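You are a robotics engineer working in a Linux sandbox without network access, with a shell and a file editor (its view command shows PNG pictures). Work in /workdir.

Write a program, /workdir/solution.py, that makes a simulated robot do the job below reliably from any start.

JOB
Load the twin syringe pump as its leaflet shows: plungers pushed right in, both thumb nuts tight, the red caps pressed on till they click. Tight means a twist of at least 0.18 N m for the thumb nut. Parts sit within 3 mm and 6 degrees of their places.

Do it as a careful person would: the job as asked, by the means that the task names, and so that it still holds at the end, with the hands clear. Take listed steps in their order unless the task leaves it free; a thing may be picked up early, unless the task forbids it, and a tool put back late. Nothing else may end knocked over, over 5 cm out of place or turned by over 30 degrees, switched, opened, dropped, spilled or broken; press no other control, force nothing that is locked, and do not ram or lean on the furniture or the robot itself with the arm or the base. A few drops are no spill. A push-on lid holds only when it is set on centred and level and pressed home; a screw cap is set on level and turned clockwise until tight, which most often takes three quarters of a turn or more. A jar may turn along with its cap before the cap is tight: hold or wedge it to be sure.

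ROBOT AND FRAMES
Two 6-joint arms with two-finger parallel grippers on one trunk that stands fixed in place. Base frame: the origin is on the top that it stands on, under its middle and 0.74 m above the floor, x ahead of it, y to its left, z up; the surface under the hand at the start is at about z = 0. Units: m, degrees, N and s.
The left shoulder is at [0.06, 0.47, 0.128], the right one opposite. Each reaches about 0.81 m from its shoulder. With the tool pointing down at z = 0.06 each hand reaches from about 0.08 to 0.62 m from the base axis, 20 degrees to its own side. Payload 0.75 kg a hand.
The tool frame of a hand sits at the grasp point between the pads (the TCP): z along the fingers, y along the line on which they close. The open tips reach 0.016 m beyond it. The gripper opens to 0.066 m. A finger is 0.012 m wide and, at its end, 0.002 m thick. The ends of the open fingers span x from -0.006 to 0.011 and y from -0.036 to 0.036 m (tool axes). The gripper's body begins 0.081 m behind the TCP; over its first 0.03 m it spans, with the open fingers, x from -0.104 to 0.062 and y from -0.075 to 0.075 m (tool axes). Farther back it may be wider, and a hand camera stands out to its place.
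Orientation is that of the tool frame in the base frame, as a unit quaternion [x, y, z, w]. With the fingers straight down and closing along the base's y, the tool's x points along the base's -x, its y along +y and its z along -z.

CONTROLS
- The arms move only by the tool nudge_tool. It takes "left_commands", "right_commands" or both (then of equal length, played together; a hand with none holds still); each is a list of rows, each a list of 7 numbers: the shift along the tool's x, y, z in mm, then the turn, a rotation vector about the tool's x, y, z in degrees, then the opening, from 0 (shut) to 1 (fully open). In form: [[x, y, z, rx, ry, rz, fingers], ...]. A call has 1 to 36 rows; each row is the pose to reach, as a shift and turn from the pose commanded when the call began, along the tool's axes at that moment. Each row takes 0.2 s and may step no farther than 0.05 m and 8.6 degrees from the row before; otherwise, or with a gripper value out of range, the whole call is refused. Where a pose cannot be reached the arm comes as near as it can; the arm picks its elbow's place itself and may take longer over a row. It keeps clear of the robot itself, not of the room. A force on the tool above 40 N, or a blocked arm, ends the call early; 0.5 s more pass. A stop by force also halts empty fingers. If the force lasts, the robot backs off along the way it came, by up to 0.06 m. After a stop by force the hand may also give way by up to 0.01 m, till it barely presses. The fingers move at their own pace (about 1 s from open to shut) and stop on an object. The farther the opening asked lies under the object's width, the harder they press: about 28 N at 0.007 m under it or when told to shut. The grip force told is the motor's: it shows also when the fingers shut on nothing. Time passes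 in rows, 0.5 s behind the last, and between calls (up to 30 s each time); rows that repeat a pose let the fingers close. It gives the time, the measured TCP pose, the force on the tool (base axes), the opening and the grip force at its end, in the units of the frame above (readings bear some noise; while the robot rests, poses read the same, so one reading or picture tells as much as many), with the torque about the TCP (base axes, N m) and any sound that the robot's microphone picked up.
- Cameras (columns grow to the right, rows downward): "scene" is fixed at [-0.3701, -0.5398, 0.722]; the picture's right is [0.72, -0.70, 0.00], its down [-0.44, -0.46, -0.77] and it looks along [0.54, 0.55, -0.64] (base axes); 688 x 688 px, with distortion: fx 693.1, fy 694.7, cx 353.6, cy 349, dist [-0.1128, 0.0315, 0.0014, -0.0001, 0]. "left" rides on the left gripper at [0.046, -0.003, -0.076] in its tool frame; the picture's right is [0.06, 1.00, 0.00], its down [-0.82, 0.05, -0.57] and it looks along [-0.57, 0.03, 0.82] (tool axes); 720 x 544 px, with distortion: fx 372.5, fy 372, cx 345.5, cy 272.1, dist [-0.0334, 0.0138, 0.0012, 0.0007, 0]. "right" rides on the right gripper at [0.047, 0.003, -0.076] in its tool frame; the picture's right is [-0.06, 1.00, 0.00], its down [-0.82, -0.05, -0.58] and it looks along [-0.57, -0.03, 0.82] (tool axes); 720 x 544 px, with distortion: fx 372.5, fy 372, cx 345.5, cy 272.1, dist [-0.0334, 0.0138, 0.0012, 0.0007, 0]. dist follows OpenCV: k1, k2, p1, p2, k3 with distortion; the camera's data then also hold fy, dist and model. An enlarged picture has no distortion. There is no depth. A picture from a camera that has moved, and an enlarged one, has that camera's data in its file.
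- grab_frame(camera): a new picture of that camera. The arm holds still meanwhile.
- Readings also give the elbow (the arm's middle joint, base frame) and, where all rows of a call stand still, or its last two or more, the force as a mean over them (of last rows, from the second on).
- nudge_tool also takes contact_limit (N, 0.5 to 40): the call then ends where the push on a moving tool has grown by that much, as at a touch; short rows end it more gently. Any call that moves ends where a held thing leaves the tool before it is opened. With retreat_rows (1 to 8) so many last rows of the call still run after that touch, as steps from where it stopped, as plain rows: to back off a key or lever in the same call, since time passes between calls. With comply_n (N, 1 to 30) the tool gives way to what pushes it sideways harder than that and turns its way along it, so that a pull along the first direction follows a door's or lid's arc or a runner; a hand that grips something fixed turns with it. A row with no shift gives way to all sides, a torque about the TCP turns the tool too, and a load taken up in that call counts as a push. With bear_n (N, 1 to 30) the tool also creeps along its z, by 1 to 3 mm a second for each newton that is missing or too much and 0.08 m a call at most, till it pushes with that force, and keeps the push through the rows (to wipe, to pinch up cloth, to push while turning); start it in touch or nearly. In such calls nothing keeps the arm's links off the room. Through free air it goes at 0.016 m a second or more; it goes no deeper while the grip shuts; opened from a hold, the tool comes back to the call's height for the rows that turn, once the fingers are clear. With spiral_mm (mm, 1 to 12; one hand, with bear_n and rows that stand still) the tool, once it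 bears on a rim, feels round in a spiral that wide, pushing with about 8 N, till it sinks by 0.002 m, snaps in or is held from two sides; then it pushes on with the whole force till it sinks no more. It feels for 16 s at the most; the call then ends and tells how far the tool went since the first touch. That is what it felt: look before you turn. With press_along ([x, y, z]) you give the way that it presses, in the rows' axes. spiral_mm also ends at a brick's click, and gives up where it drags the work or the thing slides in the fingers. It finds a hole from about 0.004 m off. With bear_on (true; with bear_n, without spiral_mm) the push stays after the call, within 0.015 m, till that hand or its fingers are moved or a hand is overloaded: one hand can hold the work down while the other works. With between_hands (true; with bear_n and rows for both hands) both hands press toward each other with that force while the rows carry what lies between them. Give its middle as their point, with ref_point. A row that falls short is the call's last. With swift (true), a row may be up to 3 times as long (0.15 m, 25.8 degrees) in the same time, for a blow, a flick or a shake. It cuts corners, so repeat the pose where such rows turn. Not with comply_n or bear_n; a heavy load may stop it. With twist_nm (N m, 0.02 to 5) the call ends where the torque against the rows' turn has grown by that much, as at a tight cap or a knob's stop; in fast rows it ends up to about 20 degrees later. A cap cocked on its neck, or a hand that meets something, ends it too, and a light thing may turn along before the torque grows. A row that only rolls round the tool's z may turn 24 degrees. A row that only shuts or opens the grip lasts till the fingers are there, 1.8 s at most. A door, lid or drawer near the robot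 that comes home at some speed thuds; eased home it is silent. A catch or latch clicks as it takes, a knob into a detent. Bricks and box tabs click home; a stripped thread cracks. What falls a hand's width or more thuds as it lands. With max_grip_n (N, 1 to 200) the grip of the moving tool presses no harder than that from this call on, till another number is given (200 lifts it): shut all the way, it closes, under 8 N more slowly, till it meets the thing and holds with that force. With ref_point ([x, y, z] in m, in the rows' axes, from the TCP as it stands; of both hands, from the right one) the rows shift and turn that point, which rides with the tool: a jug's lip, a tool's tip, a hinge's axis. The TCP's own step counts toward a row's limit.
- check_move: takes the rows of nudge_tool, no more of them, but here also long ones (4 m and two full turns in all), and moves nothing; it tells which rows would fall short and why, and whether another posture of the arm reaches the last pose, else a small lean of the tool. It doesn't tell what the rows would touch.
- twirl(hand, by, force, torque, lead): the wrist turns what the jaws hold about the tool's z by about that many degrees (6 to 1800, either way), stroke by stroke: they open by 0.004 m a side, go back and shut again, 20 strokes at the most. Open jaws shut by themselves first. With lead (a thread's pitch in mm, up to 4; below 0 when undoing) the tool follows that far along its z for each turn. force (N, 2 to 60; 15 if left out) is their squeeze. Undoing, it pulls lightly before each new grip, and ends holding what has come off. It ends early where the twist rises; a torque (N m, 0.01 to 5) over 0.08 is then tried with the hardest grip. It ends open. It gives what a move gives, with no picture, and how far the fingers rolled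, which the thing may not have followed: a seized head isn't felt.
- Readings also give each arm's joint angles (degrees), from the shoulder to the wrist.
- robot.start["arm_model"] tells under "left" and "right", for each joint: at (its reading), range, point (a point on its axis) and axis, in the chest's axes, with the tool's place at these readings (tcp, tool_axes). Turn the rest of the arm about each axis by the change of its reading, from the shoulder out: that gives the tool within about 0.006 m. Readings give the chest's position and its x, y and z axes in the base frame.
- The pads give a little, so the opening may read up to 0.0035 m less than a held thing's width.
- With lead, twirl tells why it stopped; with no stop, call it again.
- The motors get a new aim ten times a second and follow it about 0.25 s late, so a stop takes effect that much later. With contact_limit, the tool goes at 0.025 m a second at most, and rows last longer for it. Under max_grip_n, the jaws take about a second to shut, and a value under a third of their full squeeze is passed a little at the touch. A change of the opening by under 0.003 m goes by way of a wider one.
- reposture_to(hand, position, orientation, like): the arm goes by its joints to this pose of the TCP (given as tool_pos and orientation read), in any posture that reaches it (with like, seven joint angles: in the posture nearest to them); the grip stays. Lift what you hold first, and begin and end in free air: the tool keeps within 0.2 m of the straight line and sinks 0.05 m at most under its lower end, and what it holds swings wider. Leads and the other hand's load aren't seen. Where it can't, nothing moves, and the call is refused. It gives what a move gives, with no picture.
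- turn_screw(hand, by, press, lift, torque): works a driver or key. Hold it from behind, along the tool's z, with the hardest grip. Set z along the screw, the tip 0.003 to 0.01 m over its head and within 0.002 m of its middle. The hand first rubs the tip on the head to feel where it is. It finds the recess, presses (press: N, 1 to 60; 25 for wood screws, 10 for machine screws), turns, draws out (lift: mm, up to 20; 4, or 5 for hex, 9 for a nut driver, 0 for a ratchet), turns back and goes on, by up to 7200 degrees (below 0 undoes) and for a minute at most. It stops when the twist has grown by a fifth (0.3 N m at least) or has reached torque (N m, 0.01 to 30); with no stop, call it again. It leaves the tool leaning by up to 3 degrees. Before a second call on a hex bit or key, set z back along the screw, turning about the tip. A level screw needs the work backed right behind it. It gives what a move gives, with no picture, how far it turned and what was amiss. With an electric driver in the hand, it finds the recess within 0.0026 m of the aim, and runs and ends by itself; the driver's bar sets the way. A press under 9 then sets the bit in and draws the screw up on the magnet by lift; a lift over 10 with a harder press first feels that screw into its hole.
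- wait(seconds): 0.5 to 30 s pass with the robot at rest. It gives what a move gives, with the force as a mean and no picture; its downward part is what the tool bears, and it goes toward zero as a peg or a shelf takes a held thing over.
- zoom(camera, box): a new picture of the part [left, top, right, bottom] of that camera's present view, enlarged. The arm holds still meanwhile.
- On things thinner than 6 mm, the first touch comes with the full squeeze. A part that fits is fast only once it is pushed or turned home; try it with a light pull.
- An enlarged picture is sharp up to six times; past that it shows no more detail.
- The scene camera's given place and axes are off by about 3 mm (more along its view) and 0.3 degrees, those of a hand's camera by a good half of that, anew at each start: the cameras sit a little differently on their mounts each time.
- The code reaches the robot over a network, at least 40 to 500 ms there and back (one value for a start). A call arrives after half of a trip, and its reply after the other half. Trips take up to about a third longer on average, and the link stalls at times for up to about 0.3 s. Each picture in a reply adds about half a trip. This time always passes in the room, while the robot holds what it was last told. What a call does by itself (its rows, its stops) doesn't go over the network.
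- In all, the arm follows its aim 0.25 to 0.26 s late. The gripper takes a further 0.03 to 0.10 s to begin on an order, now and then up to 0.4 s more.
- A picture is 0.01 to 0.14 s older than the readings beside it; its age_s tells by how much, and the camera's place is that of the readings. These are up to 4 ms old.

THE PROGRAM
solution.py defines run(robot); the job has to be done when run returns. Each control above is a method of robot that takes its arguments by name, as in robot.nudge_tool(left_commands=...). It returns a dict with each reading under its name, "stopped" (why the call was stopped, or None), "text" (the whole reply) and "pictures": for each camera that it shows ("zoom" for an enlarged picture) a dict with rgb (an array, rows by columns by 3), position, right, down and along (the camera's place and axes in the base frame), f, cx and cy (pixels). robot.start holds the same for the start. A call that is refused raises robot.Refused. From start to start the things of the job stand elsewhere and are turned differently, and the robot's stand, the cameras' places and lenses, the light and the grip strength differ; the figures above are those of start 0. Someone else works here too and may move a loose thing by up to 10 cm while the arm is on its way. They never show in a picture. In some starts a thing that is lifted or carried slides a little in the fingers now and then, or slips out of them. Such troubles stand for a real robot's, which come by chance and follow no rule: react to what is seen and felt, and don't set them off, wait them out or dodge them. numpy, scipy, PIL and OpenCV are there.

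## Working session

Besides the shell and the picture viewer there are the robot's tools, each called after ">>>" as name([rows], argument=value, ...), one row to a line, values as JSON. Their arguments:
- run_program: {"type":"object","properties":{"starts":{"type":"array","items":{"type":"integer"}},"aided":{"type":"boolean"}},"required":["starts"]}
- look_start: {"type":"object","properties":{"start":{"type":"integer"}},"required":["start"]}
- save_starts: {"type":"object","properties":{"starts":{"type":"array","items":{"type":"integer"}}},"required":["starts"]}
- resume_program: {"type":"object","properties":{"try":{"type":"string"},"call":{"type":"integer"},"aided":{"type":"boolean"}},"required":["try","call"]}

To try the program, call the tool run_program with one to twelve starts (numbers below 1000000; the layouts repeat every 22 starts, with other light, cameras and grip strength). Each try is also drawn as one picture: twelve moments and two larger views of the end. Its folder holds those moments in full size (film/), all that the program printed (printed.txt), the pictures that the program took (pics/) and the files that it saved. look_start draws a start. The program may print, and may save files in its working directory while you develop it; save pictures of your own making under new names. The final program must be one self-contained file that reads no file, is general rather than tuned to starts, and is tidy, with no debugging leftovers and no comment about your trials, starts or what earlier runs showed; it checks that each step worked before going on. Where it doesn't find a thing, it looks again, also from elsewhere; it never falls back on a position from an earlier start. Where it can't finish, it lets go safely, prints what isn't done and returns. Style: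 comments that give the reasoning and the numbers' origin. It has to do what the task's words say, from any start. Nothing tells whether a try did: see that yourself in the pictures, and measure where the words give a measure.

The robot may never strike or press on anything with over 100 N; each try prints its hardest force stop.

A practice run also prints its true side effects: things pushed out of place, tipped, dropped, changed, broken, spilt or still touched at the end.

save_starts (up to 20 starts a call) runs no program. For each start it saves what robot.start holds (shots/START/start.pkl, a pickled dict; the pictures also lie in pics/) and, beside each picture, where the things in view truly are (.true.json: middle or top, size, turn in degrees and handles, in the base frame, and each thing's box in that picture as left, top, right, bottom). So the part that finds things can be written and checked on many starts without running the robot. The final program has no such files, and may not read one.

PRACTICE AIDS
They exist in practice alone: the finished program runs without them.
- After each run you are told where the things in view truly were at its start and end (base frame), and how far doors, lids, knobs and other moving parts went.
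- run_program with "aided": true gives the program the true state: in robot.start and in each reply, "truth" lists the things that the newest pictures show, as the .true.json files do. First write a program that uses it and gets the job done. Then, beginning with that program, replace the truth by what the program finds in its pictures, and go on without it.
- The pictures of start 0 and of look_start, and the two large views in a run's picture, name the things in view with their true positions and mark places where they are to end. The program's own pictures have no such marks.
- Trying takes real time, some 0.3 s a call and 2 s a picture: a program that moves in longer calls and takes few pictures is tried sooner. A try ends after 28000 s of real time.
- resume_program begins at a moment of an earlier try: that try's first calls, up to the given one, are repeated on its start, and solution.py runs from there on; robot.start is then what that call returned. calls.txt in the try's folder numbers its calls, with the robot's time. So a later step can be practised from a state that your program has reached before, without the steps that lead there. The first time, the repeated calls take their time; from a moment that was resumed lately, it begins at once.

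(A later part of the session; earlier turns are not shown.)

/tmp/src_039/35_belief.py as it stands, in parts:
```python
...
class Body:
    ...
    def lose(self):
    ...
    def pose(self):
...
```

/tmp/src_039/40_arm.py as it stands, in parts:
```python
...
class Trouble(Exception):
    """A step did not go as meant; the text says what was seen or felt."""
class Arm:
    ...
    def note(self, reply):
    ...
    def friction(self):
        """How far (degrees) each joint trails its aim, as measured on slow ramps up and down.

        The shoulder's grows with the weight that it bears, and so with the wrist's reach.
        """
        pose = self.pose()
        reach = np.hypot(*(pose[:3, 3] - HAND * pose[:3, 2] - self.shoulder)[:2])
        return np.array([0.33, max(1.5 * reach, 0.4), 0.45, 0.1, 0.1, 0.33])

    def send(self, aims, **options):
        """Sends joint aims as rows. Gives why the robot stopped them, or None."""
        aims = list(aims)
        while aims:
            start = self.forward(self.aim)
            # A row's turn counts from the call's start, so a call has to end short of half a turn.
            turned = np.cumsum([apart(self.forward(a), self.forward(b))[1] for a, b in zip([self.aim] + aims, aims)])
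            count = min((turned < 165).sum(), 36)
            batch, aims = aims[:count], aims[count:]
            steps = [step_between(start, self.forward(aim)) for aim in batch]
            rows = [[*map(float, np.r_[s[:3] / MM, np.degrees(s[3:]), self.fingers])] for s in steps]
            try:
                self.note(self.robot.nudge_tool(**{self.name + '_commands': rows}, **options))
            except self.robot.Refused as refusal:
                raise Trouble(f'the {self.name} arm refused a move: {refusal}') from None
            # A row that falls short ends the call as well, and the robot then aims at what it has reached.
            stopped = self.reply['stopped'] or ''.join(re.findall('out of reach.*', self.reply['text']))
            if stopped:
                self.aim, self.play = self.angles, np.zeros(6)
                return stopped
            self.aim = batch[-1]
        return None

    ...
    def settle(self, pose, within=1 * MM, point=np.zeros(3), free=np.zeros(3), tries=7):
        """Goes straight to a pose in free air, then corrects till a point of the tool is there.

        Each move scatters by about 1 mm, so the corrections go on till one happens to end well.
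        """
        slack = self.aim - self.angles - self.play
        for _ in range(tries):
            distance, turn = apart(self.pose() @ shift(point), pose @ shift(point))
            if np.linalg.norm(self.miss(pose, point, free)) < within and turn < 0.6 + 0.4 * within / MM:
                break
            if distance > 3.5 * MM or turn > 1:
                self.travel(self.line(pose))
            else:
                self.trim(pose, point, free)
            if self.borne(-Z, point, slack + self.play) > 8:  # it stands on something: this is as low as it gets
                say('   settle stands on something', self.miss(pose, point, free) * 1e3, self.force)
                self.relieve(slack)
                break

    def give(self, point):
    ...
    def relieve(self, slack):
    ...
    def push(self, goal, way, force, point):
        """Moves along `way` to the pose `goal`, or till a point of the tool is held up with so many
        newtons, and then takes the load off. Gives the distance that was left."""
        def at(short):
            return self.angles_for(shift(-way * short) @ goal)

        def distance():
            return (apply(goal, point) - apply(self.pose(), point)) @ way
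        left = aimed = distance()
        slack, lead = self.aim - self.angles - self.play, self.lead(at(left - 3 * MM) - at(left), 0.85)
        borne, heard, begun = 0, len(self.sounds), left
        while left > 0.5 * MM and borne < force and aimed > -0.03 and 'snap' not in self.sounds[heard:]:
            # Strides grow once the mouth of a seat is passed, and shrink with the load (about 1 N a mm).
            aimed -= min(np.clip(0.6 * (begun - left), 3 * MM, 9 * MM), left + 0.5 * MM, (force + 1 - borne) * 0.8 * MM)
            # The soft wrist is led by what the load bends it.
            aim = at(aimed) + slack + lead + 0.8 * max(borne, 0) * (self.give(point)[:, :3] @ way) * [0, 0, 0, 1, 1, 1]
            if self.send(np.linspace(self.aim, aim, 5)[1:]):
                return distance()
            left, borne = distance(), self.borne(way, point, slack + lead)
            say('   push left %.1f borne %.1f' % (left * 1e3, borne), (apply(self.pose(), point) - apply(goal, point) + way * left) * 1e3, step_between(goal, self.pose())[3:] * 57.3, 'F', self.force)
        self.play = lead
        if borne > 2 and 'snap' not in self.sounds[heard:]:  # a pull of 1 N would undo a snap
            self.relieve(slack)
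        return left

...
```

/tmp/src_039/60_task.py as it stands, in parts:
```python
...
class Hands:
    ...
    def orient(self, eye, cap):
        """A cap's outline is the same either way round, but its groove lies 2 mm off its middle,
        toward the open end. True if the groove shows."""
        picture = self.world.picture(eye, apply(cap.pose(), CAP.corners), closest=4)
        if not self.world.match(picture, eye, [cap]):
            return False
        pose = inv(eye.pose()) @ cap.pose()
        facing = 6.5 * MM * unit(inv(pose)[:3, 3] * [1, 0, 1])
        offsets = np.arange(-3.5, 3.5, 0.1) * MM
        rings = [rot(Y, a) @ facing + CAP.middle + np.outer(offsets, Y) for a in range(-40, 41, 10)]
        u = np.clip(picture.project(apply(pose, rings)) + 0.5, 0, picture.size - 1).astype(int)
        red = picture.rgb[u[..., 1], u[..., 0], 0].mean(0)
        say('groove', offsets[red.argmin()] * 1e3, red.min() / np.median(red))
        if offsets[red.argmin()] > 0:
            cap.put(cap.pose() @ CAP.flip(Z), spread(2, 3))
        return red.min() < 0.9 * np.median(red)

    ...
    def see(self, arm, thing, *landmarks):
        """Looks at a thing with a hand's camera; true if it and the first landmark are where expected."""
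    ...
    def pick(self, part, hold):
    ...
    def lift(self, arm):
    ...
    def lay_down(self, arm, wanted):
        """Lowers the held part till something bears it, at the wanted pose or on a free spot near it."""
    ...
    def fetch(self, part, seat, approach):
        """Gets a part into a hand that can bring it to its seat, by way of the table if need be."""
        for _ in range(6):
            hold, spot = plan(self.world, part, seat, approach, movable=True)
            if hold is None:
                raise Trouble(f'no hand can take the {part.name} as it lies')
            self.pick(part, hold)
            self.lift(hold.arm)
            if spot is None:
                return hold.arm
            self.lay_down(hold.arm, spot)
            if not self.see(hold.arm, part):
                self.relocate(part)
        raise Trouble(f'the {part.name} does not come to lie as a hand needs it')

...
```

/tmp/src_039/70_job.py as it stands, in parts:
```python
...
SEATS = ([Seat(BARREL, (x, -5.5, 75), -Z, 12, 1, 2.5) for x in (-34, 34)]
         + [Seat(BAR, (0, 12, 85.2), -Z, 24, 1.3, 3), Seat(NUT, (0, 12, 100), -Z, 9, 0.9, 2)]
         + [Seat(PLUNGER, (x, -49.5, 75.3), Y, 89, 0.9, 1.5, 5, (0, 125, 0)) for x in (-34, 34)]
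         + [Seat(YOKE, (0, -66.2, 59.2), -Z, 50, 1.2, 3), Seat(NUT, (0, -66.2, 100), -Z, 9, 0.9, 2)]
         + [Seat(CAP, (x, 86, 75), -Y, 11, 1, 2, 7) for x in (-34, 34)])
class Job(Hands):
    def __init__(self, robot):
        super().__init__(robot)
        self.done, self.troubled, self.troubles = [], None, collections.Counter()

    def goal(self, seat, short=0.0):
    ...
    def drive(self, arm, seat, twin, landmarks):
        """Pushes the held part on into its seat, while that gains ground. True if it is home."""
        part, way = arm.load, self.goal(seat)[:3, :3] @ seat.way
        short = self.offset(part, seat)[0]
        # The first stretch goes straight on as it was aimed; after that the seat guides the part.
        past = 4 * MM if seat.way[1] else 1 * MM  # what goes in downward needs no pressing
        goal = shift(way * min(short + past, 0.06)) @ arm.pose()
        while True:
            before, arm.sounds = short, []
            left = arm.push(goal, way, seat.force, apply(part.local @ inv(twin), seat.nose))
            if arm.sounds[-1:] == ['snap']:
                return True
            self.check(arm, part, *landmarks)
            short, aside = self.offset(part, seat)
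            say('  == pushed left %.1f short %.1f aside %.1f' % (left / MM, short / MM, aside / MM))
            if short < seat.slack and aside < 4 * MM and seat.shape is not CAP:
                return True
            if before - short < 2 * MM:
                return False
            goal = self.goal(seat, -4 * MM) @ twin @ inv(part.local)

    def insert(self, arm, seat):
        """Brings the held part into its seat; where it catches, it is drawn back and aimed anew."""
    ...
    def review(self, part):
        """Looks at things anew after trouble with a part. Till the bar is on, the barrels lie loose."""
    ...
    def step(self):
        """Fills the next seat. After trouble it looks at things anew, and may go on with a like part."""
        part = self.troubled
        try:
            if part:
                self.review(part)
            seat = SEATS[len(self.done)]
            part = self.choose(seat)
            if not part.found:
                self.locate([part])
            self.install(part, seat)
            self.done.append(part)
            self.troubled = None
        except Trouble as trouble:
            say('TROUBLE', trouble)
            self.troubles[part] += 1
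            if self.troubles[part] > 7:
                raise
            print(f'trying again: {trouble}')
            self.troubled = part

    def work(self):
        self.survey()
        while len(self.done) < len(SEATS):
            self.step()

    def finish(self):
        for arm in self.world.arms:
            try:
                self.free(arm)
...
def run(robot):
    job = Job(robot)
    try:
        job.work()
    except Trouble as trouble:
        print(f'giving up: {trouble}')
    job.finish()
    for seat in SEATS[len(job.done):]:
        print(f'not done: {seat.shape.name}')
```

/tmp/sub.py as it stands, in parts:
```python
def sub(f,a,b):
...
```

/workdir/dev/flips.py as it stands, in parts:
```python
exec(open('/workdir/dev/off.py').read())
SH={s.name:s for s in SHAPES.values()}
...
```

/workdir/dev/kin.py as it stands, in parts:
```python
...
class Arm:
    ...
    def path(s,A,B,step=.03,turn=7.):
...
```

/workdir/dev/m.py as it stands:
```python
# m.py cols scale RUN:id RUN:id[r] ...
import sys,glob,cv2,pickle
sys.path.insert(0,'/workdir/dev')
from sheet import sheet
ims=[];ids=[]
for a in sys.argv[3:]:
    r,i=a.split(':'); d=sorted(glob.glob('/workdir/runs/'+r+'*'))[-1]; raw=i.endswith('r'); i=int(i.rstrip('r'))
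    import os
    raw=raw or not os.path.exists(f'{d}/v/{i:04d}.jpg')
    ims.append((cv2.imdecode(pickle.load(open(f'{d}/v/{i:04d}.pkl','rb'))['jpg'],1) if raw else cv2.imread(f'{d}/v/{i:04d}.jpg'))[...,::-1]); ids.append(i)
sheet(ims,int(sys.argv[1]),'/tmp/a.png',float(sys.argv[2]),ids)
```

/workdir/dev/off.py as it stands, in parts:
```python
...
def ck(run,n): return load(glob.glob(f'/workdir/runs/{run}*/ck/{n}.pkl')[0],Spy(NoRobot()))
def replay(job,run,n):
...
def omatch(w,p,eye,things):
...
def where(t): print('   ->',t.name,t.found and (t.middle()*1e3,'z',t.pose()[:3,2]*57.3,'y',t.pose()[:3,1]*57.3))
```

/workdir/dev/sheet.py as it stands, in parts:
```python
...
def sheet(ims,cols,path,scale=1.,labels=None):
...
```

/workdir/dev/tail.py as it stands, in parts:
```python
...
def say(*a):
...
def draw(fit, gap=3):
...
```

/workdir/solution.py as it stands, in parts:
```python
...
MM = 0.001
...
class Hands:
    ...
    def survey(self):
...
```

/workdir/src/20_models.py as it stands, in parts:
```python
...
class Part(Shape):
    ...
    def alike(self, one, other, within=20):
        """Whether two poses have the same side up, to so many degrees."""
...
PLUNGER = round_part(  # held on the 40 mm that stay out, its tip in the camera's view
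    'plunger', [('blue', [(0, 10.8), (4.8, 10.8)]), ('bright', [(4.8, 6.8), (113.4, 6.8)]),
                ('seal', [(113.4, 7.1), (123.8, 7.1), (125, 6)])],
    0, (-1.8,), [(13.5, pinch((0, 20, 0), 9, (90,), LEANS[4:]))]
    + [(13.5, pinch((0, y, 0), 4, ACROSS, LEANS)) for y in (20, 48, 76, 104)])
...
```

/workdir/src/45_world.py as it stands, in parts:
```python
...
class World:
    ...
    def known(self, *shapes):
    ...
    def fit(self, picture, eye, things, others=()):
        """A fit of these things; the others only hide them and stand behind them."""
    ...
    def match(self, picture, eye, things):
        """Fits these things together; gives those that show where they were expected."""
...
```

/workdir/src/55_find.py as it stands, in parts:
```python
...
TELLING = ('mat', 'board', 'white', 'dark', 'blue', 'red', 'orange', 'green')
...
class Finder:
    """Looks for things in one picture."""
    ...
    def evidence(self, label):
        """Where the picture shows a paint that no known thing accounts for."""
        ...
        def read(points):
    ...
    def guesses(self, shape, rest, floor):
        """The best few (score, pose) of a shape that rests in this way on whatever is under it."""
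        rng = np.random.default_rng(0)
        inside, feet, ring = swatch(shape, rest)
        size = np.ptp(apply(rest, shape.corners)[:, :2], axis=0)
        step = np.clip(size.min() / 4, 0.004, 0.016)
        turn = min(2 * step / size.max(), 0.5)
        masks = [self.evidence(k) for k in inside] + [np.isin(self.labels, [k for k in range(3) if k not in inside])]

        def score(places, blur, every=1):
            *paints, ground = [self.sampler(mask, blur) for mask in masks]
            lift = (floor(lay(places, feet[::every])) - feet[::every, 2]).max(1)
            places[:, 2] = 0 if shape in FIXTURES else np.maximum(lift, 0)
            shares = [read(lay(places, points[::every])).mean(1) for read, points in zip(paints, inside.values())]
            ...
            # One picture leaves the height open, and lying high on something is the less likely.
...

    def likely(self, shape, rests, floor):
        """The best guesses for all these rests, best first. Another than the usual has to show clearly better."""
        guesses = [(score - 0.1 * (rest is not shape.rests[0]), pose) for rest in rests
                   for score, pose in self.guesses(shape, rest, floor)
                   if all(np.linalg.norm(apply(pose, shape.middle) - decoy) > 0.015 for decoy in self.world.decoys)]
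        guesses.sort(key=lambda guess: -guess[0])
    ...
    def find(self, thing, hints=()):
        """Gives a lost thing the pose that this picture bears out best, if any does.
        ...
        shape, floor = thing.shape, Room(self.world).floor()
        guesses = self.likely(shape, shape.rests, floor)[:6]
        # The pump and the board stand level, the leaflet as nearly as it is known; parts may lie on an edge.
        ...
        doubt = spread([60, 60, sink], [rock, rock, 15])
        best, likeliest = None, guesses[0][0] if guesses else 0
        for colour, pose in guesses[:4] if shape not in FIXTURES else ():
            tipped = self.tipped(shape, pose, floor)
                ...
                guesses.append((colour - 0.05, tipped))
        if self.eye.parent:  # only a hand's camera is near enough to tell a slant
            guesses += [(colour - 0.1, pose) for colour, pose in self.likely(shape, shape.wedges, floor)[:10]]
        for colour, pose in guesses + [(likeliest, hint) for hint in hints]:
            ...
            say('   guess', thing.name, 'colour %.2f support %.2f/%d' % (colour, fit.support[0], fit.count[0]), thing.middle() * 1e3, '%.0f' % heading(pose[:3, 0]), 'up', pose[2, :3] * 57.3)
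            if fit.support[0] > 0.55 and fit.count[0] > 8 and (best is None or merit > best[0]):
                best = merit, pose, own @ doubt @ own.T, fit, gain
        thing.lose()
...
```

```bash
cd /workdir && cp -r src /tmp/src_040 && cat dev/sub.py && sed -n '/^\[373\]/,/^\[430\]/p' runs/040_start22/log.txt | cut -c1-170 | head -70; python dev/m.py 4 .5 040_start22:383r 040_start22:415r 040_start22:418r 040_start22:422r
```

```text
def sub(f,a,b):
    f='/workdir/'+f
    s=open(f).read(); assert s.count(a)==1,(f,a,s.count(a)); open(f,'w').write(s.replace(a,b))
[373] TROUBLE test drop
[373] CHECKPOINT seat 5 plunger
[377] look scene pump 0.73/123 board 0.77/283 cam [-0.2  0.8  0.1  0.   0.  -0. ] 0.2s
[378] TRUTH before [([146.0, 135.0, 81.0], -91.0, 90), ([205.0, -8.0, 61.0], -105.0, 26)]
[381] look left pump 0.90/323 board 0.75/261 cam [ 0.4 -0.3  0.6 -0.1  0.1 -0. ] 0.3s
[381]    guess plunger colour 0.21 support 0.18/52 [246.4 -67.8  18.3] -133 up [ 0.  -1.8 57.3]
[381]    guess plunger colour 0.20 support 0.17/59 [256.4 -55.5  17.4] -116 up [ 0.  -1.8 57.3]
[381]    guess plunger colour 0.16 support 0.13/49 [244.7 -62.3  26. ] -133 up [ 2.5 13.9 55.5]
[381]    guess plunger colour 0.48 support 0.15/34 [ 283.8 -366.2   62.5] 80 up [  0.  -57.3  -0. ]
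[381]    guess plunger colour 0.47 support 0.13/33 [ 287.4 -365.8   62.5] -109 up [  0.  -57.3  -0. ]
[381]    guess plunger colour 0.44 support 0.19/39 [ 287.2 -365.3   62.5] 1 up [  0.  -57.3  -0. ]
[381]    guess plunger colour 0.43 support 0.17/40 [ 274.8 -326.9   73.2] 80 up [  0.  -57.3  -0. ]
[381]    guess plunger colour 0.41 support 0.16/45 [ 279.6 -326.9   73.2] -106 up [  0.  -57.3  -0. ]
[381]    guess plunger colour 0.38 support 0.13/42 [ 280.3 -327.3   73.2] 18 up [  0.  -57.3  -0. ]
[381]    guess plunger colour 0.21 support 0.18/91 [215.8   9.1  83.6] 2 up [ 0.2  0.  57.3]
[381]    guess plunger colour 0.21 support 0.42/35 [217.8 131.4  82.8] 1 up [ 0.2 -0.1 57.3]
[383] look scene pump 0.72/187 board 0.72/351 cam [-0.1  1.3  0.1  0.1  0.  -0. ] 0.8s
[383]    guess plunger colour 0.00 support 0.29/34 [215.8   9.1  83.6] 2 up [ 0.2  0.  57.3]
[383]    guess plunger colour 0.00 support 0.43/16 [217.8 131.4  82.8] 1 up [ 0.2 -0.1 57.3]
[384] look scene pump 0.73/186 board 0.72/280 cam [-0.1  0.4 -0.   0.   0.  -0. ] 0.7s
[384]    guess plunger colour 0.00 support 0.33/34 [215.8   9.1  83.6] 2 up [ 0.2  0.  57.3]
[384]    guess plunger colour 0.00 support 0.41/11 [217.8 131.4  82.8] 1 up [ 0.2 -0.1 57.3]
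[387] look right pump 0.00/0 board 0.92/190 | board 0.92/189 cam [ 1.   2.4  1.8  0.  -0.5 -0. ] 0.4s
[387]    guess plunger colour 0.30 support 0.20/56 [ 306.  -505.2   62.5] 22 up [  0.  -57.3  -0. ]
[387]    guess plunger colour 0.23 support 0.15/59 [ 301.6 -507.2   62.5] 106 up [  0.  -57.3  -0. ]
[387]    guess plunger colour 0.20 support 0.23/63 [ 308.5 -506.5   62.5] -57 up [  0.  -57.3  -0. ]
[387]    guess plunger colour 0.16 support 0.21/64 [ 304.4 -510.5   62.5] 179 up [  0.  -57.3  -0. ]
[387]    guess plunger colour 0.00 support 0.00/0 [215.8   9.1  83.6] 2 up [ 0.2  0.  57.3]
[387]    guess plunger colour 0.00 support 0.00/0 [217.8 131.4  82.8] 1 up [ 0.2 -0.1 57.3]
[390] look right pump 0.78/117 board 0.84/242 cam [-1.1 -2.4 -5.1 -0.3  0.1  0.2] 0.3s
[390]    guess plunger colour 0.00 support 0.58/24 [215.8   9.1  83.6] 2 up [ 0.2  0.  57.3]
[390]    guess plunger colour 0.00 support 0.88/7 [217.8 131.4  82.8] 1 up [ 0.2 -0.1 57.3]
[394] look left pump 0.90/270 board 0.76/248 cam [ 0.  -0.1  0.1 -0.  -0.   0. ] 0.3s
[394] look left plung 0.20/93 cam [0. 0. 0. 0. 0. 0.] 0.5s
[394]    guess plunger colour 0.44 support 0.20/39 [ 284.6 -375.6   62.5] 83 up [  0.  -57.3  -0. ]
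[394]    guess plunger colour 0.41 support 0.21/37 [ 289.9 -373.5   62.5] -102 up [  0.  -57.3  -0. ]
[394]    guess plunger colour 0.38 support 0.17/41 [ 291.  -376.6   62.5] -0 up [  0.  -57.3  -0. ]
[394]    guess plunger colour 0.38 support 0.19/42 [ 277.9 -338.7   73.3] 79 up [  0.  -57.3  -0. ]
[394]    guess plunger colour 0.38 support 0.23/39 [ 287.2 -383.3   62.5] -136 up [  0.  -57.3  -0. ]
[394]    guess plunger colour 0.37 support 0.22/39 [ 284.6 -374.1   62.5] 173 up [  0.  -57.3  -0. ]
[397] look left pump 0.86/304 board 0.77/246 cam [ 0.2  0.1 -0.4 -0.1 -0.  -0. ] 0.3s
[397]    guess plunger colour 0.42 support 0.21/36 [ 286.3 -361.5   62.5] -111 up [  0.  -57.3  -0. ]
[397]    guess plunger colour 0.38 support 0.20/46 [ 273.3 -323.    73.4] 78 up [  0.  -57.3  -0. ]
[397]    guess plunger colour 0.37 support 0.24/36 [ 287.5 -360.    62.5] 7 up [  0.  -57.3  -0. ]
[397]    guess plunger colour 0.37 support 0.22/38 [ 279.4 -322.1   73.4] -101 up [  0.  -57.3  -0. ]
[397]    guess plunger colour 0.37 support 0.20/38 [ 284.2 -362.8   62.5] 97 up [  0.  -57.3  -0. ]
[397]    guess plunger colour 0.33 support 0.23/35 [ 288.4 -367.8   62.5] -49 up [  0.  -57.3  -0. ]
[399] look scene pump 0.73/186 board 0.74/349 cam [-0.   0.5  0.1  0.   0.  -0. ] 1.1s
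[400] look scene pump 0.73/181 board 0.72/278 cam [-0.   0.1 -0.   0.   0.   0. ] 0.7s
[403] look right pump 0.00/0 board 0.88/185 | board 0.88/185 cam [ 0.   1.   0.7  0.3 -0.5  0. ] 0.5s
[406] look right pump 0.76/120 board 0.84/240 cam [-0.4 -1.8 -3.5 -0.3  0.3  0.2] 0.3s
[409] look right pump 0.00/0 board 0.92/315 | board 0.92/316 cam [ 0.2  0.3  2.3  0.3 -0.1 -0.1] 0.4s
[412] look right pump 0.80/128 board 0.92/293 cam [-0.8 -1.4 -0.9 -0.1  0.   0. ] 0.2s
[415] look right pump 0.88/228 board 0.93/86 cam [ 1.4 -0.1  0.7 -0.   0.   0.2] 0.2s
[415]    guess plunger colour 0.29 support 0.20/77 [275.7 -59.5  18.5] -107 up [ 0.  -1.8 57.3]
[415]    guess plunger colour 0.25 support 0.43/70 [278.6 -41.8  13.1] -93 up [ 0.  -1.8 57.3]
[415]    guess plunger colour 0.24 support 0.17/79 [275.8 -59.4  17.7] -107 up [  0.3 -10.   56.4]
[415]    guess plunger colour 0.15 support 0.14/39 [218.2 -65.7  73.4] -128 up [  0.  -57.3  -0. ]
[415]    guess plunger colour 0.15 support 0.19/53 [220.2 -63.   73.4] -50 up [  0.  -57.3  -0. ]
[415]    guess plunger colour 0.14 support 0.20/54 [211.5 -64.8  73.4] 163 up [  0.  -57.3  -0. ]
[415]    guess plunger colour 0.14 support 0.22/55 [216.5 -57.5  73.4] 47 up [  0.  -57.3  -0. ]
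[418] look right pump 0.74/202 board 0.92/235 cam [-1.  -0.7 -1.1 -0.  -0.   0. ] 0.2s
[418]    guess plunger colour 0.23 support 0.37/71 [272.  -37.   17.8] -87 up [ 0.  -1.8 57.3]
[418]    guess plunger colour 0.17 support 0.12/59 [164.3 -74.9  73.4] -175 up [  0.  -57.3  -0. ]
[418]    guess plunger colour 0.15 support 0.22/65 [159.1 -70.2  73.4] 133 up [  0.  -57.3  -0. ]
[418]    guess plunger colour 0.15 support 0.28/81 [235.8 -26.9  61.9] -72 up [ 0.  52.9 21.9]
[418]    guess plunger colour 0.14 support 0.24/78 [244.  -14.5  54.8] -57 up [ 0.  40.5 40.5]
[418]    guess plunger colour 0.13 support 0.20/66 [168.8 -68.8  73.4] -35 up [  0.  -57.3  -0. ]
[422] look left pump 0.88/248 board 0.78/151 cam [ 0.3  0.  -1.9 -0.2  0.   0.1] 0.3s
[422]    guess plunger colour 0.27 support 0.22/40 [ 298.3 -245.9   99.2] -118 up [  0.  -57.3  -0. ]
```

View /tmp/a.png

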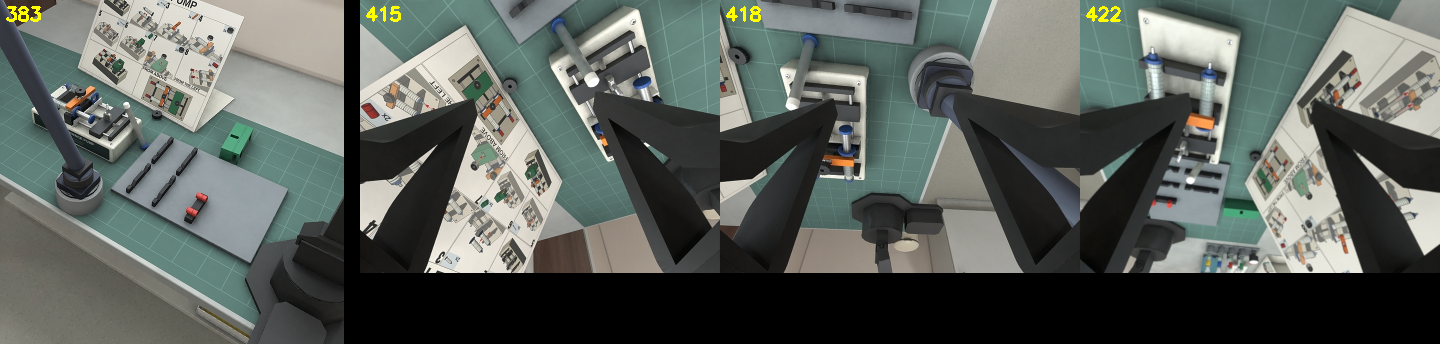

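```bash
cd /workdir && python - <<'E'
import sys; sys.path.insert(0,'dev')
from sub import sub
sub('src/55_find.py',"""        masks = [self.evidence(k) for k in inside] + [np.isin(self.labels, [k for k in range(3) if k not in inside])]
""","""        masks = [self.evidence(k) for k in inside] + [np.isin(self.labels, [k for k in range(3) if k not in inside])]
        if shape is PLUNGER and rest is not shape.rests[0]:  # aslant, its shaft gets less light and looks grey
            masks[0] |= self.evidence(TELLING.index('board'))
""")
sub('src/55_find.py',"""        best, likeliest = None, guesses[0][0] if guesses else 0
""","""        best, likeliest = None, max(guesses[0][0] if guesses else 0, 0.35)
""")
sub('src/55_find.py',"""            if fit.support[0] > 0.55 and fit.count[0] > 8 and (best is None or merit > best[0]):
""","""            # Clutter can pass for a thing by its colours or by its edges, but hardly by both.
            credible = fit.support[0] > max(0.55, 1 - colour) and fit.count[0] > 8
            if credible and (best is None or merit > best[0]):
""")
sub('src/60_task.py',"""        if not self.world.match(picture, eye, [cap]):
            return False
""","""        if not self.world.match(picture, eye, [cap]):
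            return False
        if abs(cap.pose()[2, 1]) > 0.6:  # it stands on end, and will be laid flat first
            return True
""")
sub('src/60_task.py',"""            self.pick(part, hold)
            self.lift(hold.arm)
            if spot is None:
                return hold.arm
            self.lay_down(hold.arm, spot)
            if not self.see(hold.arm, part):
""","""            upset = not part.shape.alike(part.pose(), part.shape.rests[0])
            self.pick(part, hold)
            self.lift(hold.arm)
            if spot is None:
                return hold.arm
            self.lay_down(hold.arm, spot)
            if upset or not self.see(hold.arm, part):
""")
E
cat > /tmp/t8.py <<'E'
exec(open('/workdir/dev/off.py').read())
from sheet import sheet
np.set_printoptions(precision=1, suppress=True)
ims=[]
for n in (381,397,415,418,422):
    job=ck('040_start22',373); w=job.world
    y=job.troubled; y.lose()
    for a in w.arms: a.load=None
    p,eye=replay(job,'040_start22',n); omatch(w,p,eye,w.landmarks)
    t0=time.time(); Finder(w,p,eye).find(y); print('%.1fs'%(time.time()-t0)); where(y)
    if y.found: omatch(w,p,eye,[y]); where(y)
    ims.append(draw(w.fit(p,eye,w.known())[0]))
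sheet(ims,3,'/tmp/a.png',.7)
E
cd dev && python /tmp/t8.py 2>&1 | cut -c1-150
```

```text
look left pump 0.90/323 board 0.75/261
   guess plunger colour 0.22 support 0.20/53 [245.4 -69.3  19. ] -137 up [ 0.  -1.8 57.3]
   guess plunger colour 0.21 support 0.16/58 [254.2 -58.7  17.7] -120 up [ 0.  -1.8 57.3]
   guess plunger colour 0.17 support 0.13/53 [243.7 -63.9  26.5] -137 up [ 1.3 14.6 55.4]
   guess plunger colour 0.80 support 0.11/42 [ 436.7 -326.3   62.5] -105 up [  0.  -57.3  -0. ]
   guess plunger colour 0.80 support 0.10/43 [ 441.9 -316.7   62.5] 62 up [  0.  -57.3  -0. ]
   guess plunger colour 0.80 support 0.11/39 [ 450.6 -317.8   62.5] -48 up [  0.  -57.3  -0. ]
   guess plunger colour 0.80 support 0.12/42 [ 435.2 -317.6   62.5] 164 up [  0.  -57.3  -0. ]
   guess plunger colour 0.80 support 0.10/41 [ 436.9 -317.9   62.5] -7 up [  0.  -57.3  -0. ]
   guess plunger colour 0.80 support 0.18/34 [ 289.4 -365.8   62.5] 119 up [  0.  -57.3  -0. ]
3.9s
   -> plunger False
look left pump 0.86/304 board 0.76/250
   guess plunger colour 0.80 support 0.22/38 [ 289.5 -357.7   62.5] 167 up [  0.  -57.3  -0. ]
   guess plunger colour 0.80 support 0.28/34 [ 287.5 -359.    62.5] -56 up [  0.  -57.3  -0. ]
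   guess plunger colour 0.80 support 0.28/18 [ 496.8 -268.4   62.5] 171 up [  0.  -57.3  -0. ]
   guess plunger colour 0.80 support 0.34/19 [ 484.1 -250.8   62.5] -94 up [  0.  -57.3  -0. ]
   guess plunger colour 0.80 support 0.11/20 [ 496.3 -267.7   62.5] -57 up [  0.  -57.3  -0. ]
   guess plunger colour 0.80 support 0.24/36 [ 289.2 -355.7   62.5] 80 up [  0.  -57.3  -0. ]
3.4s
   -> plunger False
look right pump 0.88/228 board 0.93/87
   guess plunger colour 0.29 support 0.16/76 [276.1 -59.4  18.6] -107 up [ 0.  -1.8 57.3]
   guess plunger colour 0.25 support 0.44/70 [278.8 -40.4  13.1] -92 up [ 0.  -1.8 57.3]
   guess plunger colour 0.24 support 0.19/77 [276.2 -59.3  17.7] -107 up [  0.4 -10.   56.4]
   guess plunger colour 0.80 support 0.10/37 [303.9 497.2  62.5] -40 up [  0.  -57.3  -0. ]
   guess plunger colour 0.80 support 0.08/37 [301.9 488.6  62.5] -172 up [  0.  -57.3  -0. ]
   guess plunger colour 0.80 support 0.07/37 [296.6 498.2  62.5] 134 up [  0.  -57.3  -0. ]
   guess plunger colour 0.80 support 0.13/36 [319.9 389.6  62.5] 53 up [  0.  -57.3  -0. ]
   guess plunger colour 0.80 support 0.12/34 [327.7 389.9  62.5] 103 up [  0.  -57.3  -0. ]
   guess plunger colour 0.80 support 0.25/30 [288.1 424.8  62.5] -62 up [  0.  -57.3  -0. ]
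   guess plunger colour 0.45 support 0.51/62 [213.5 -32.5  62.5] 175 up [ 0.  57.3  0. ]
3.9s
   -> plunger False
look right pump 0.74/204 board 0.93/232
   guess plunger colour 0.23 support 0.41/69 [272.7 -37.4  17.8] -88 up [ 0.  -1.8 57.3]
   guess plunger colour 0.80 support 0.15/56 [-17.4 -57.5  62.5] -31 up [  0.  -57.3  -0. ]
   guess plunger colour 0.80 support 0.21/55 [-14.3 -56.3  62.5] -162 up [  0.  -57.3  -0. ]
   guess plunger colour 0.80 support 0.13/45 [-28.2  81.9  62.5] -30 up [  0.  -57.3  -0. ]
   guess plunger colour 0.80 support 0.10/67 [-67.4 -44.5  62.5] 125 up [  0.  -57.3  -0. ]
   guess plunger colour 0.80 support 0.23/35 [-102.5  405.    62.5] 21 up [  0.  -57.3  -0. ]
   guess plunger colour 0.80 support 0.11/46 [-36.6  97.7  62.5] 20 up [  0.  -57.3  -0. ]
   guess plunger colour 0.45 support 0.65/59 [203.  -14.3  61.9] 28 up [ 0.  52.9 21.9]
   ground plunger [-19.9  -5.8] -2.0 doubt 14 up [-2.5 52.1 23.8]
3.4s
   -> plunger (array([208.7, -14.6,  61.6]), 'z', array([ 19.5, -48.4,  23.7]), 'y', array([-6.3, 23. , 52.1]))
   ground plunger [-11.6   0.2] 1.0 doubt 12 up [-7.6 49.9 27.1]
look right plung 0.72/56
   -> plunger (array([208.7, -13.4,  63.7]), 'z', array([ 17.6, -47.3,  27.2]), 'y', array([-1.3, 28.2, 49.9]))
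look left pump 0.88/247 board 0.80/155
   guess plunger colour 0.71 support 0.29/37 [ 268.6 -248.4   73.4] 77 up [  0.  -57.3  -0. ]
   guess plunger colour 0.69 support 0.20/36 [ 268.5 -250.4   73.4] -62 up [  0.  -57.3  -0. ]
   guess plunger colour 0.69 support 0.30/40 [ 268.6 -250.    73.4] -160 up [  0.  -57.3  -0. ]
   guess plunger colour 0.69 support 0.11/27 [ 315.6 -315.8   62.5] -129 up [  0.  -57.3  -0. ]
   guess plunger colour 0.67 support 0.30/37 [ 266.  -246.5   73.4] 3 up [  0.  -57.3  -0. ]
   guess plunger colour 0.67 support 0.20/33 [ 316.7 -314.    62.5] 9 up [  0.  -57.3  -0. ]
2.8s
   -> plunger False
```

```bash
cd /workdir && python - <<'E'
import sys; sys.path.insert(0,'dev')
from sub import sub
sub('src/55_find.py',"""        masks = [self.evidence(k) for k in inside] + [np.isin(self.labels, [k for k in range(3) if k not in inside])]
        if shape is PLUNGER and rest is not shape.rests[0]:  # aslant, its shaft gets less light and looks grey
            masks[0] |= self.evidence(TELLING.index('board'))
""","""        masks = [self.evidence(k) for k in inside] + [np.isin(self.labels, [k for k in range(3) if k not in inside])]
        if TELLING.index('white') in inside and rest is not shape.rests[0]:  # aslant, it is less lit and looks grey
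            masks[0] |= self.evidence(TELLING.index('board'))
""")
sub('src/55_find.py',"""for score, pose in self.guesses(shape, rest, floor)
""","""for score, pose in self.guesses(shape, rest, floor)[:6 if len(rests) < 4 else 3]
""")
E
cd dev && python /tmp/t8.py 2>&1 | cut -c1-150 | grep -v "support 0.[0-3]"
```

```text
look left pump 0.90/323 board 0.75/261
4.6s
   -> plunger False
look left pump 0.86/304 board 0.76/250
3.2s
   -> plunger False
look right pump 0.88/228 board 0.93/87
   guess plunger colour 0.25 support 0.44/70 [278.8 -40.4  13.1] -92 up [ 0.  -1.8 57.3]
   guess plunger colour 0.45 support 0.51/62 [213.5 -32.5  62.5] 175 up [ 0.  57.3  0. ]
   guess plunger colour 0.42 support 0.86/61 [206.2 -10.4  61.9] 16 up [ 0.  52.9 21.9]
   guess plunger colour 0.40 support 0.54/60 [212.8 -34.   62.5] -51 up [ 0.  57.3  0. ]
   guess plunger colour 0.39 support 0.51/59 [212.4 -33.   62.5] 41 up [ 0.  57.3  0. ]
   guess plunger colour 0.33 support 0.68/46 [200.1   0.6  65.9] 20 up [ 0.  40.5 40.5]
   guess plunger colour 0.32 support 0.41/61 [201.2 -14.5  61.9] 33 up [ 0.  52.9 21.9]
   guess plunger colour 0.31 support 0.87/58 [215.4 -10.5  61.9] -12 up [ 0.  52.9 21.9]
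   guess plunger colour 0.30 support 0.70/51 [214.3   1.1  70.2] -2 up [ 0.  40.5 40.5]
   ground plunger [-0.4  0.5] 0.3 doubt 14 up [-1.3 51.9 24.4]
4.1s
   -> plunger (array([210.5, -10.2,  61.3]), 'z', array([  8.2, -51.2,  24.4]), 'y', array([-2.4, 24.3, 51.8]))
   ground plunger [-0.2  0.5] 0.1 doubt 14 up [-1.4 51.8 24.5]
look right plung 0.87/62
   -> plunger (array([210.6, -10.1,  61.1]), 'z', array([  8.5, -51.1,  24.5]), 'y', array([-2.5, 24.5, 51.8]))
look right pump 0.74/204 board 0.93/232
   guess plunger colour 0.23 support 0.41/69 [272.7 -37.4  17.8] -88 up [ 0.  -1.8 57.3]
   guess plunger colour 0.45 support 0.65/59 [203.  -14.3  61.9] 28 up [ 0.  52.9 21.9]
   guess plunger colour 0.44 support 0.86/52 [209.6 -11.2  61.9] 8 up [ 0.  52.9 21.9]
   guess plunger colour 0.37 support 0.44/58 [198.7 -20.4  61.9] 46 up [ 0.  52.9 21.9]
   guess plunger colour 0.35 support 0.81/42 [215.2   0.6  70.2] -13 up [ 0.  40.5 40.5]
   guess plunger colour 0.28 support 0.58/44 [225.5  -3.4  66. ] -30 up [ 0.  40.5 40.5]
   ground plunger [-0.1  1.3] 0.6 doubt 14 up [-0.6 51.7 24.6]
3.6s
   -> plunger (array([210.4, -10.4,  62.3]), 'z', array([  6.4, -51.3,  24.7]), 'y', array([-2.4, 24.6, 51.7]))
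   ground plunger [-0.   1.3] 0.6 doubt 14 up [-0.6 51.7 24.7]
look right plung 0.86/52
   -> plunger (array([210.4, -10.3,  62.1]), 'z', array([  6.4, -51.3,  24.7]), 'y', array([-2.4, 24.6, 51.7]))
look left pump 0.88/247 board 0.80/155
2.5s
   -> plunger False
```

View /tmp/a.png

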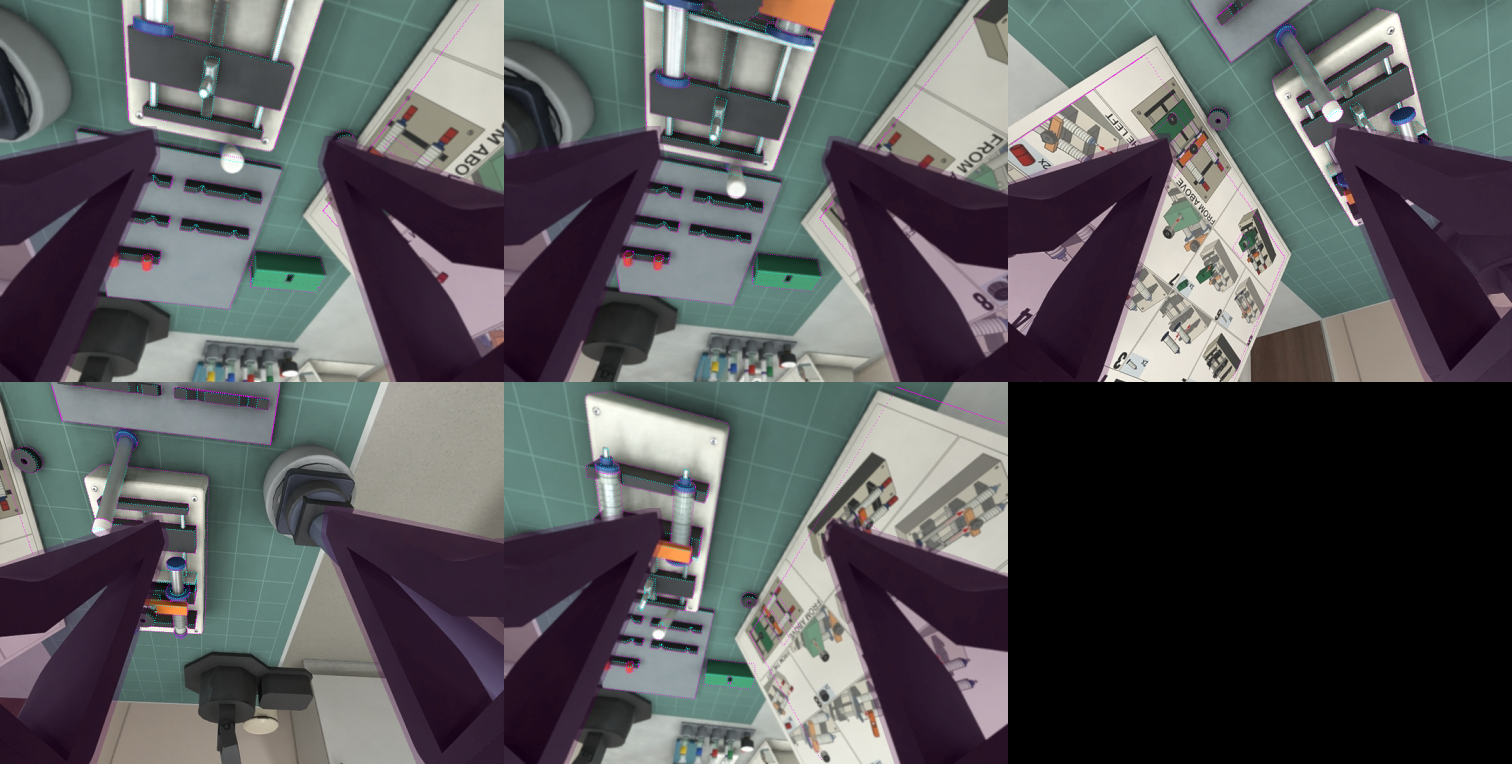

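```bash
cd /workdir && python - <<'E'
import sys,re; sys.path.insert(0,'dev')
from sub import sub
f='src/55_find.py'
sub(f,'''    def likely(self, shape, rests, floor):
        """The best guesses for all these rests, best first. Another than the usual has to show clearly better."""
''','''    def likely(self, shape, rests, floor, each):
        """So many guesses for each rest, the best first. An unusual rest has to show clearly better."""
''')
sub(f,"[:6 if len(rests) < 4 else 3]","[:each]")
sub(f,"self.likely(shape, shape.rests, floor)[:6]","self.likely(shape, shape.rests, floor, 6)[:6]")
sub(f,"""[(colour - 0.1, pose) for colour, pose in self.likely(shape, shape.wedges, floor)[:10]]""",
"""[(0.7 * colour, pose) for colour, pose in self.likely(shape, shape.wedges, floor, 3)[:10]]""")
sub(f,"# only a hand's camera is near enough to tell a slant","# only a hand's camera is near enough to tell a slant, and slants are rare")
s=open(f).read(); s=re.sub(r'\blay\(','laid_out(',s); open(f,'w').write(s)

f='src/40_arm.py'
sub(f,"""        newtons, and then takes the load off. Gives the distance that was left.\"\"\"""","""        newtons, and then takes the load off.\"\"\"""")
sub(f,"""                return distance()
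""","""                return
""")
sub(f,"""            self.relieve(slack)
        return left
""","""            self.relieve(slack)
""")
sub(f,'''"""How far (degrees) each joint trails its aim, as measured on slow ramps up and down.
''','''"""How far (degrees) each joint trails its aim: half the gap between going up and going down.
''')
sub(f,"""            try:
                self.note(self.robot.nudge_tool(**{self.name + '_commands': rows}, **options))
            except self.robot.Refused as refusal:
                raise Trouble(f'the {self.name} arm refused a move: {refusal}') from None
""","""            self.note(self.robot.nudge_tool(**{self.name + '_commands': rows}, **options))
""")
f='src/70_job.py'
sub(f,"left = arm.push(goal","arm.push(goal")
sub(f,"say('  == pushed left %.1f short %.1f aside %.1f' % (left / MM, short / MM, aside / MM))","say('  == pushed short %.1f aside %.1f' % (short / MM, aside / MM))")
sub(f,"""        self.done, self.troubled, self.troubles = [], None, collections.Counter()
""","""        self.surveyed, self.done = False, []
        self.troubled, self.troubles = None, collections.Counter()
        # A picture that shows next to nothing can leave a fit without a solution: that is a ValueError.
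        self.setbacks = (Trouble, robot.Refused, ValueError)
""")
sub(f,"""        try:
            if part:
                self.review(part)
""","""        try:
            if not self.surveyed:
                self.survey()
                self.surveyed = True
            if part:
                self.review(part)
""")
sub(f,"""        except Trouble as trouble:
            say('TROUBLE', trouble)
""","""        except self.setbacks as trouble:
            say('TROUBLE', trouble, '' if isinstance(trouble, Trouble) else __import__('traceback').format_exc())
""")
sub(f,"""    def work(self):
        self.survey()
        while len(self.done) < len(SEATS):
            self.step()

""","""    def work(self):
        try:
            while len(self.done) < len(SEATS):
                self.step()
        except self.setbacks as trouble:
            print(f'giving up: {trouble}')

""")
sub(f,"""            except Trouble as trouble:
                print(f'the {arm.name} hand""","""            except self.setbacks as trouble:
                print(f'the {arm.name} hand""")
sub(f,"""    try:
        job.work()
    except Trouble as trouble:
        print(f'giving up: {trouble}')
    job.finish()
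""","""    job.work()
    job.finish()
""")
E
cat > build.sh <<'E'
#!/bin/bash
# ./build.sh            -> final solution.py (say lines stripped);  ./build.sh x.py -> dev build with tail + experiment
cd /workdir
python - "$@" <<'PY'
import sys,glob,re
parts=[open(f).read().strip('\n') for f in sorted(glob.glob('src/[0-9]*.py'))]
if len(sys.argv)>1: parts+=[open('dev/tail.py').read()]+[open(f).read() for f in sys.argv[1:]]
s='\n\n\n'.join(parts)+'\n'
if len(sys.argv)==1:
    s=''.join(l for l in s.splitlines(True) if not re.match(r'\s*(if [^:]*: )?say\(',l))
    assert 'say(' not in s
compile(s,'solution.py','exec'); open('solution.py','w').write(s)
PY
E
./build.sh && awk 'length>120{print FILENAME":"FNR": "length}' solution.py | wc -l; awk 'length>110' solution.py | wc -l; awk 'length>120{print FNR": "$0}' solution.py; ls src; head -3 src/10*; python -m pyflakes solution.py 2>&1 | head
```

```text
9
54
171:     'black': (.04, .04, .04), 'white': (.8, .79, .73), 'bright': (.72, .72, .72), 'seal': (.97, .97, .95), 'glass': (.54, .56, .55),
200:         Solid('dark', rectangle(*foot, y0, y1, vertex), rectangle(*crest, y0, y1, top)) for foot, crest in zip(feet, crests)]
233:     solids = [box('board', -109.6, 109.6, -159.7, 159.7, 0, 9.7)] + notched(-95, -20, -28, -12, 9.7, 19.9, 23.3, (-80, -35))
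330:     [(44, pinch((0, 8, 19), 4, ALONG, LEANS))] + [(44, pinch((x, 8, 17), 4, ALONG, ALL_ROUND)) for x in (-45, -18, 18, 45)]
1330:     poses[slab.distance(apply(inv(board) @ poses, outline + 0.005 * Z)).max(1) < -0.004, 2, 3] = slab.corners[:, 2].max()
1360:         costs = [[hold.cost + stances(hold.arm, room, spots[n] @ tools, shape.widths[hold.grip] + gape, FROM_ABOVE[::2]).min()
1394:         takes = [take._replace(cost=take.cost + extra) for take in holds(world, room, shape, part.pose(), count, gape, FROM_ABOVE)]
1504:                    for name in ({'bright': 'white', 'seal': 'white', 'knurled': 'dark'}.get(paint, paint) for paint in PAINTS)])
1521:     misfits = [(((seen - paint) / np.float32([0.4, v, v])) ** 2).sum(2) + 3 * np.log(v) for paint, v in zip(paints, vivid)]
10_geometry.py
20_models.py
30_vision.py
35_belief.py
40_arm.py
45_world.py
50_plan.py
55_find.py
60_task.py
70_job.py
import collections
import functools
import itertools
python3.13: No module named pyflakes
```

```bash
cd /workdir && ./build.sh && wc -l solution.py && awk 'length>120{print FNR": "$0}' solution.py; sed -n '/def step/,$p' src/70_job.py; grep -n "likely\|laid_out" src/55_find.py
```

```text
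2189 solution.py
171:     'black': (.04, .04, .04), 'white': (.8, .79, .73), 'bright': (.72, .72, .72), 'seal': (.97, .97, .95), 'glass': (.54, .56, .55),
200:         Solid('dark', rectangle(*foot, y0, y1, vertex), rectangle(*crest, y0, y1, top)) for foot, crest in zip(feet, crests)]
233:     solids = [box('board', -109.6, 109.6, -159.7, 159.7, 0, 9.7)] + notched(-95, -20, -28, -12, 9.7, 19.9, 23.3, (-80, -35))
330:     [(44, pinch((0, 8, 19), 4, ALONG, LEANS))] + [(44, pinch((x, 8, 17), 4, ALONG, ALL_ROUND)) for x in (-45, -18, 18, 45)]
1330:     poses[slab.distance(apply(inv(board) @ poses, outline + 0.005 * Z)).max(1) < -0.004, 2, 3] = slab.corners[:, 2].max()
1360:         costs = [[hold.cost + stances(hold.arm, room, spots[n] @ tools, shape.widths[hold.grip] + gape, FROM_ABOVE[::2]).min()
1394:         takes = [take._replace(cost=take.cost + extra) for take in holds(world, room, shape, part.pose(), count, gape, FROM_ABOVE)]
1504:                    for name in ({'bright': 'white', 'seal': 'white', 'knurled': 'dark'}.get(paint, paint) for paint in PAINTS)])
1521:     misfits = [(((seen - paint) / np.float32([0.4, v, v])) ** 2).sum(2) + 3 * np.log(v) for paint, v in zip(paints, vivid)]
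    def step(self):
        """Fills the next seat. After trouble it looks at things anew, and may go on with a like part."""
        part = self.troubled
        try:
            if not self.surveyed:
                self.survey()
                self.surveyed = True
            if part:
                self.review(part)
            seat = SEATS[len(self.done)]
            part = self.choose(seat)
            if not part.found:
                self.locate([part])
            self.install(part, seat)
            self.done.append(part)
            self.troubled = None
        except self.setbacks as trouble:
            say('TROUBLE', trouble, '' if isinstance(trouble, Trouble) else __import__('traceback').format_exc())
            self.troubles[part] += 1
            if self.troubles[part] > 7:
                raise
            print(f'trying again: {trouble}')
            self.troubled = part

    def work(self):
        try:
            while len(self.done) < len(SEATS):
                self.step()
        except self.setbacks as trouble:
            print(f'giving up: {trouble}')

    def finish(self):
        for arm in self.world.arms:
            try:
                self.free(arm)
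                self.park(arm)
            except self.setbacks as trouble:
                print(f'the {arm.name} hand is not clear: {trouble}')


def run(robot):
    job = Job(robot)
    job.work()
    job.finish()
    for seat in SEATS[len(job.done):]:
        print(f'not done: {seat.shape.name}')
54:def laid_out(places, points):
101:            lift = (floor(laid_out(places, feet[::every])) - feet[::every, 2]).max(1)
103:            shares = [read(laid_out(places, points[::every])).mean(1) for read, points in zip(paints, inside.values())]
105:            around = np.maximum(*[ground(laid_out(places, ring[::every] * [1, 1, up])) for up in (0, 1)]).mean(1)
106:            # One picture leaves the height open, and lying high on something is the less likely.
123:        places[:, :2] = laid_out(places, -centre[None])[:, 0, :2]
146:    def likely(self, shape, rests, floor, each):
160:        guesses = self.likely(shape, shape.rests, floor, 6)[:6]
170:            guesses += [(0.7 * colour, pose) for colour, pose in self.likely(shape, shape.wedges, floor, 3)[:10]]
```

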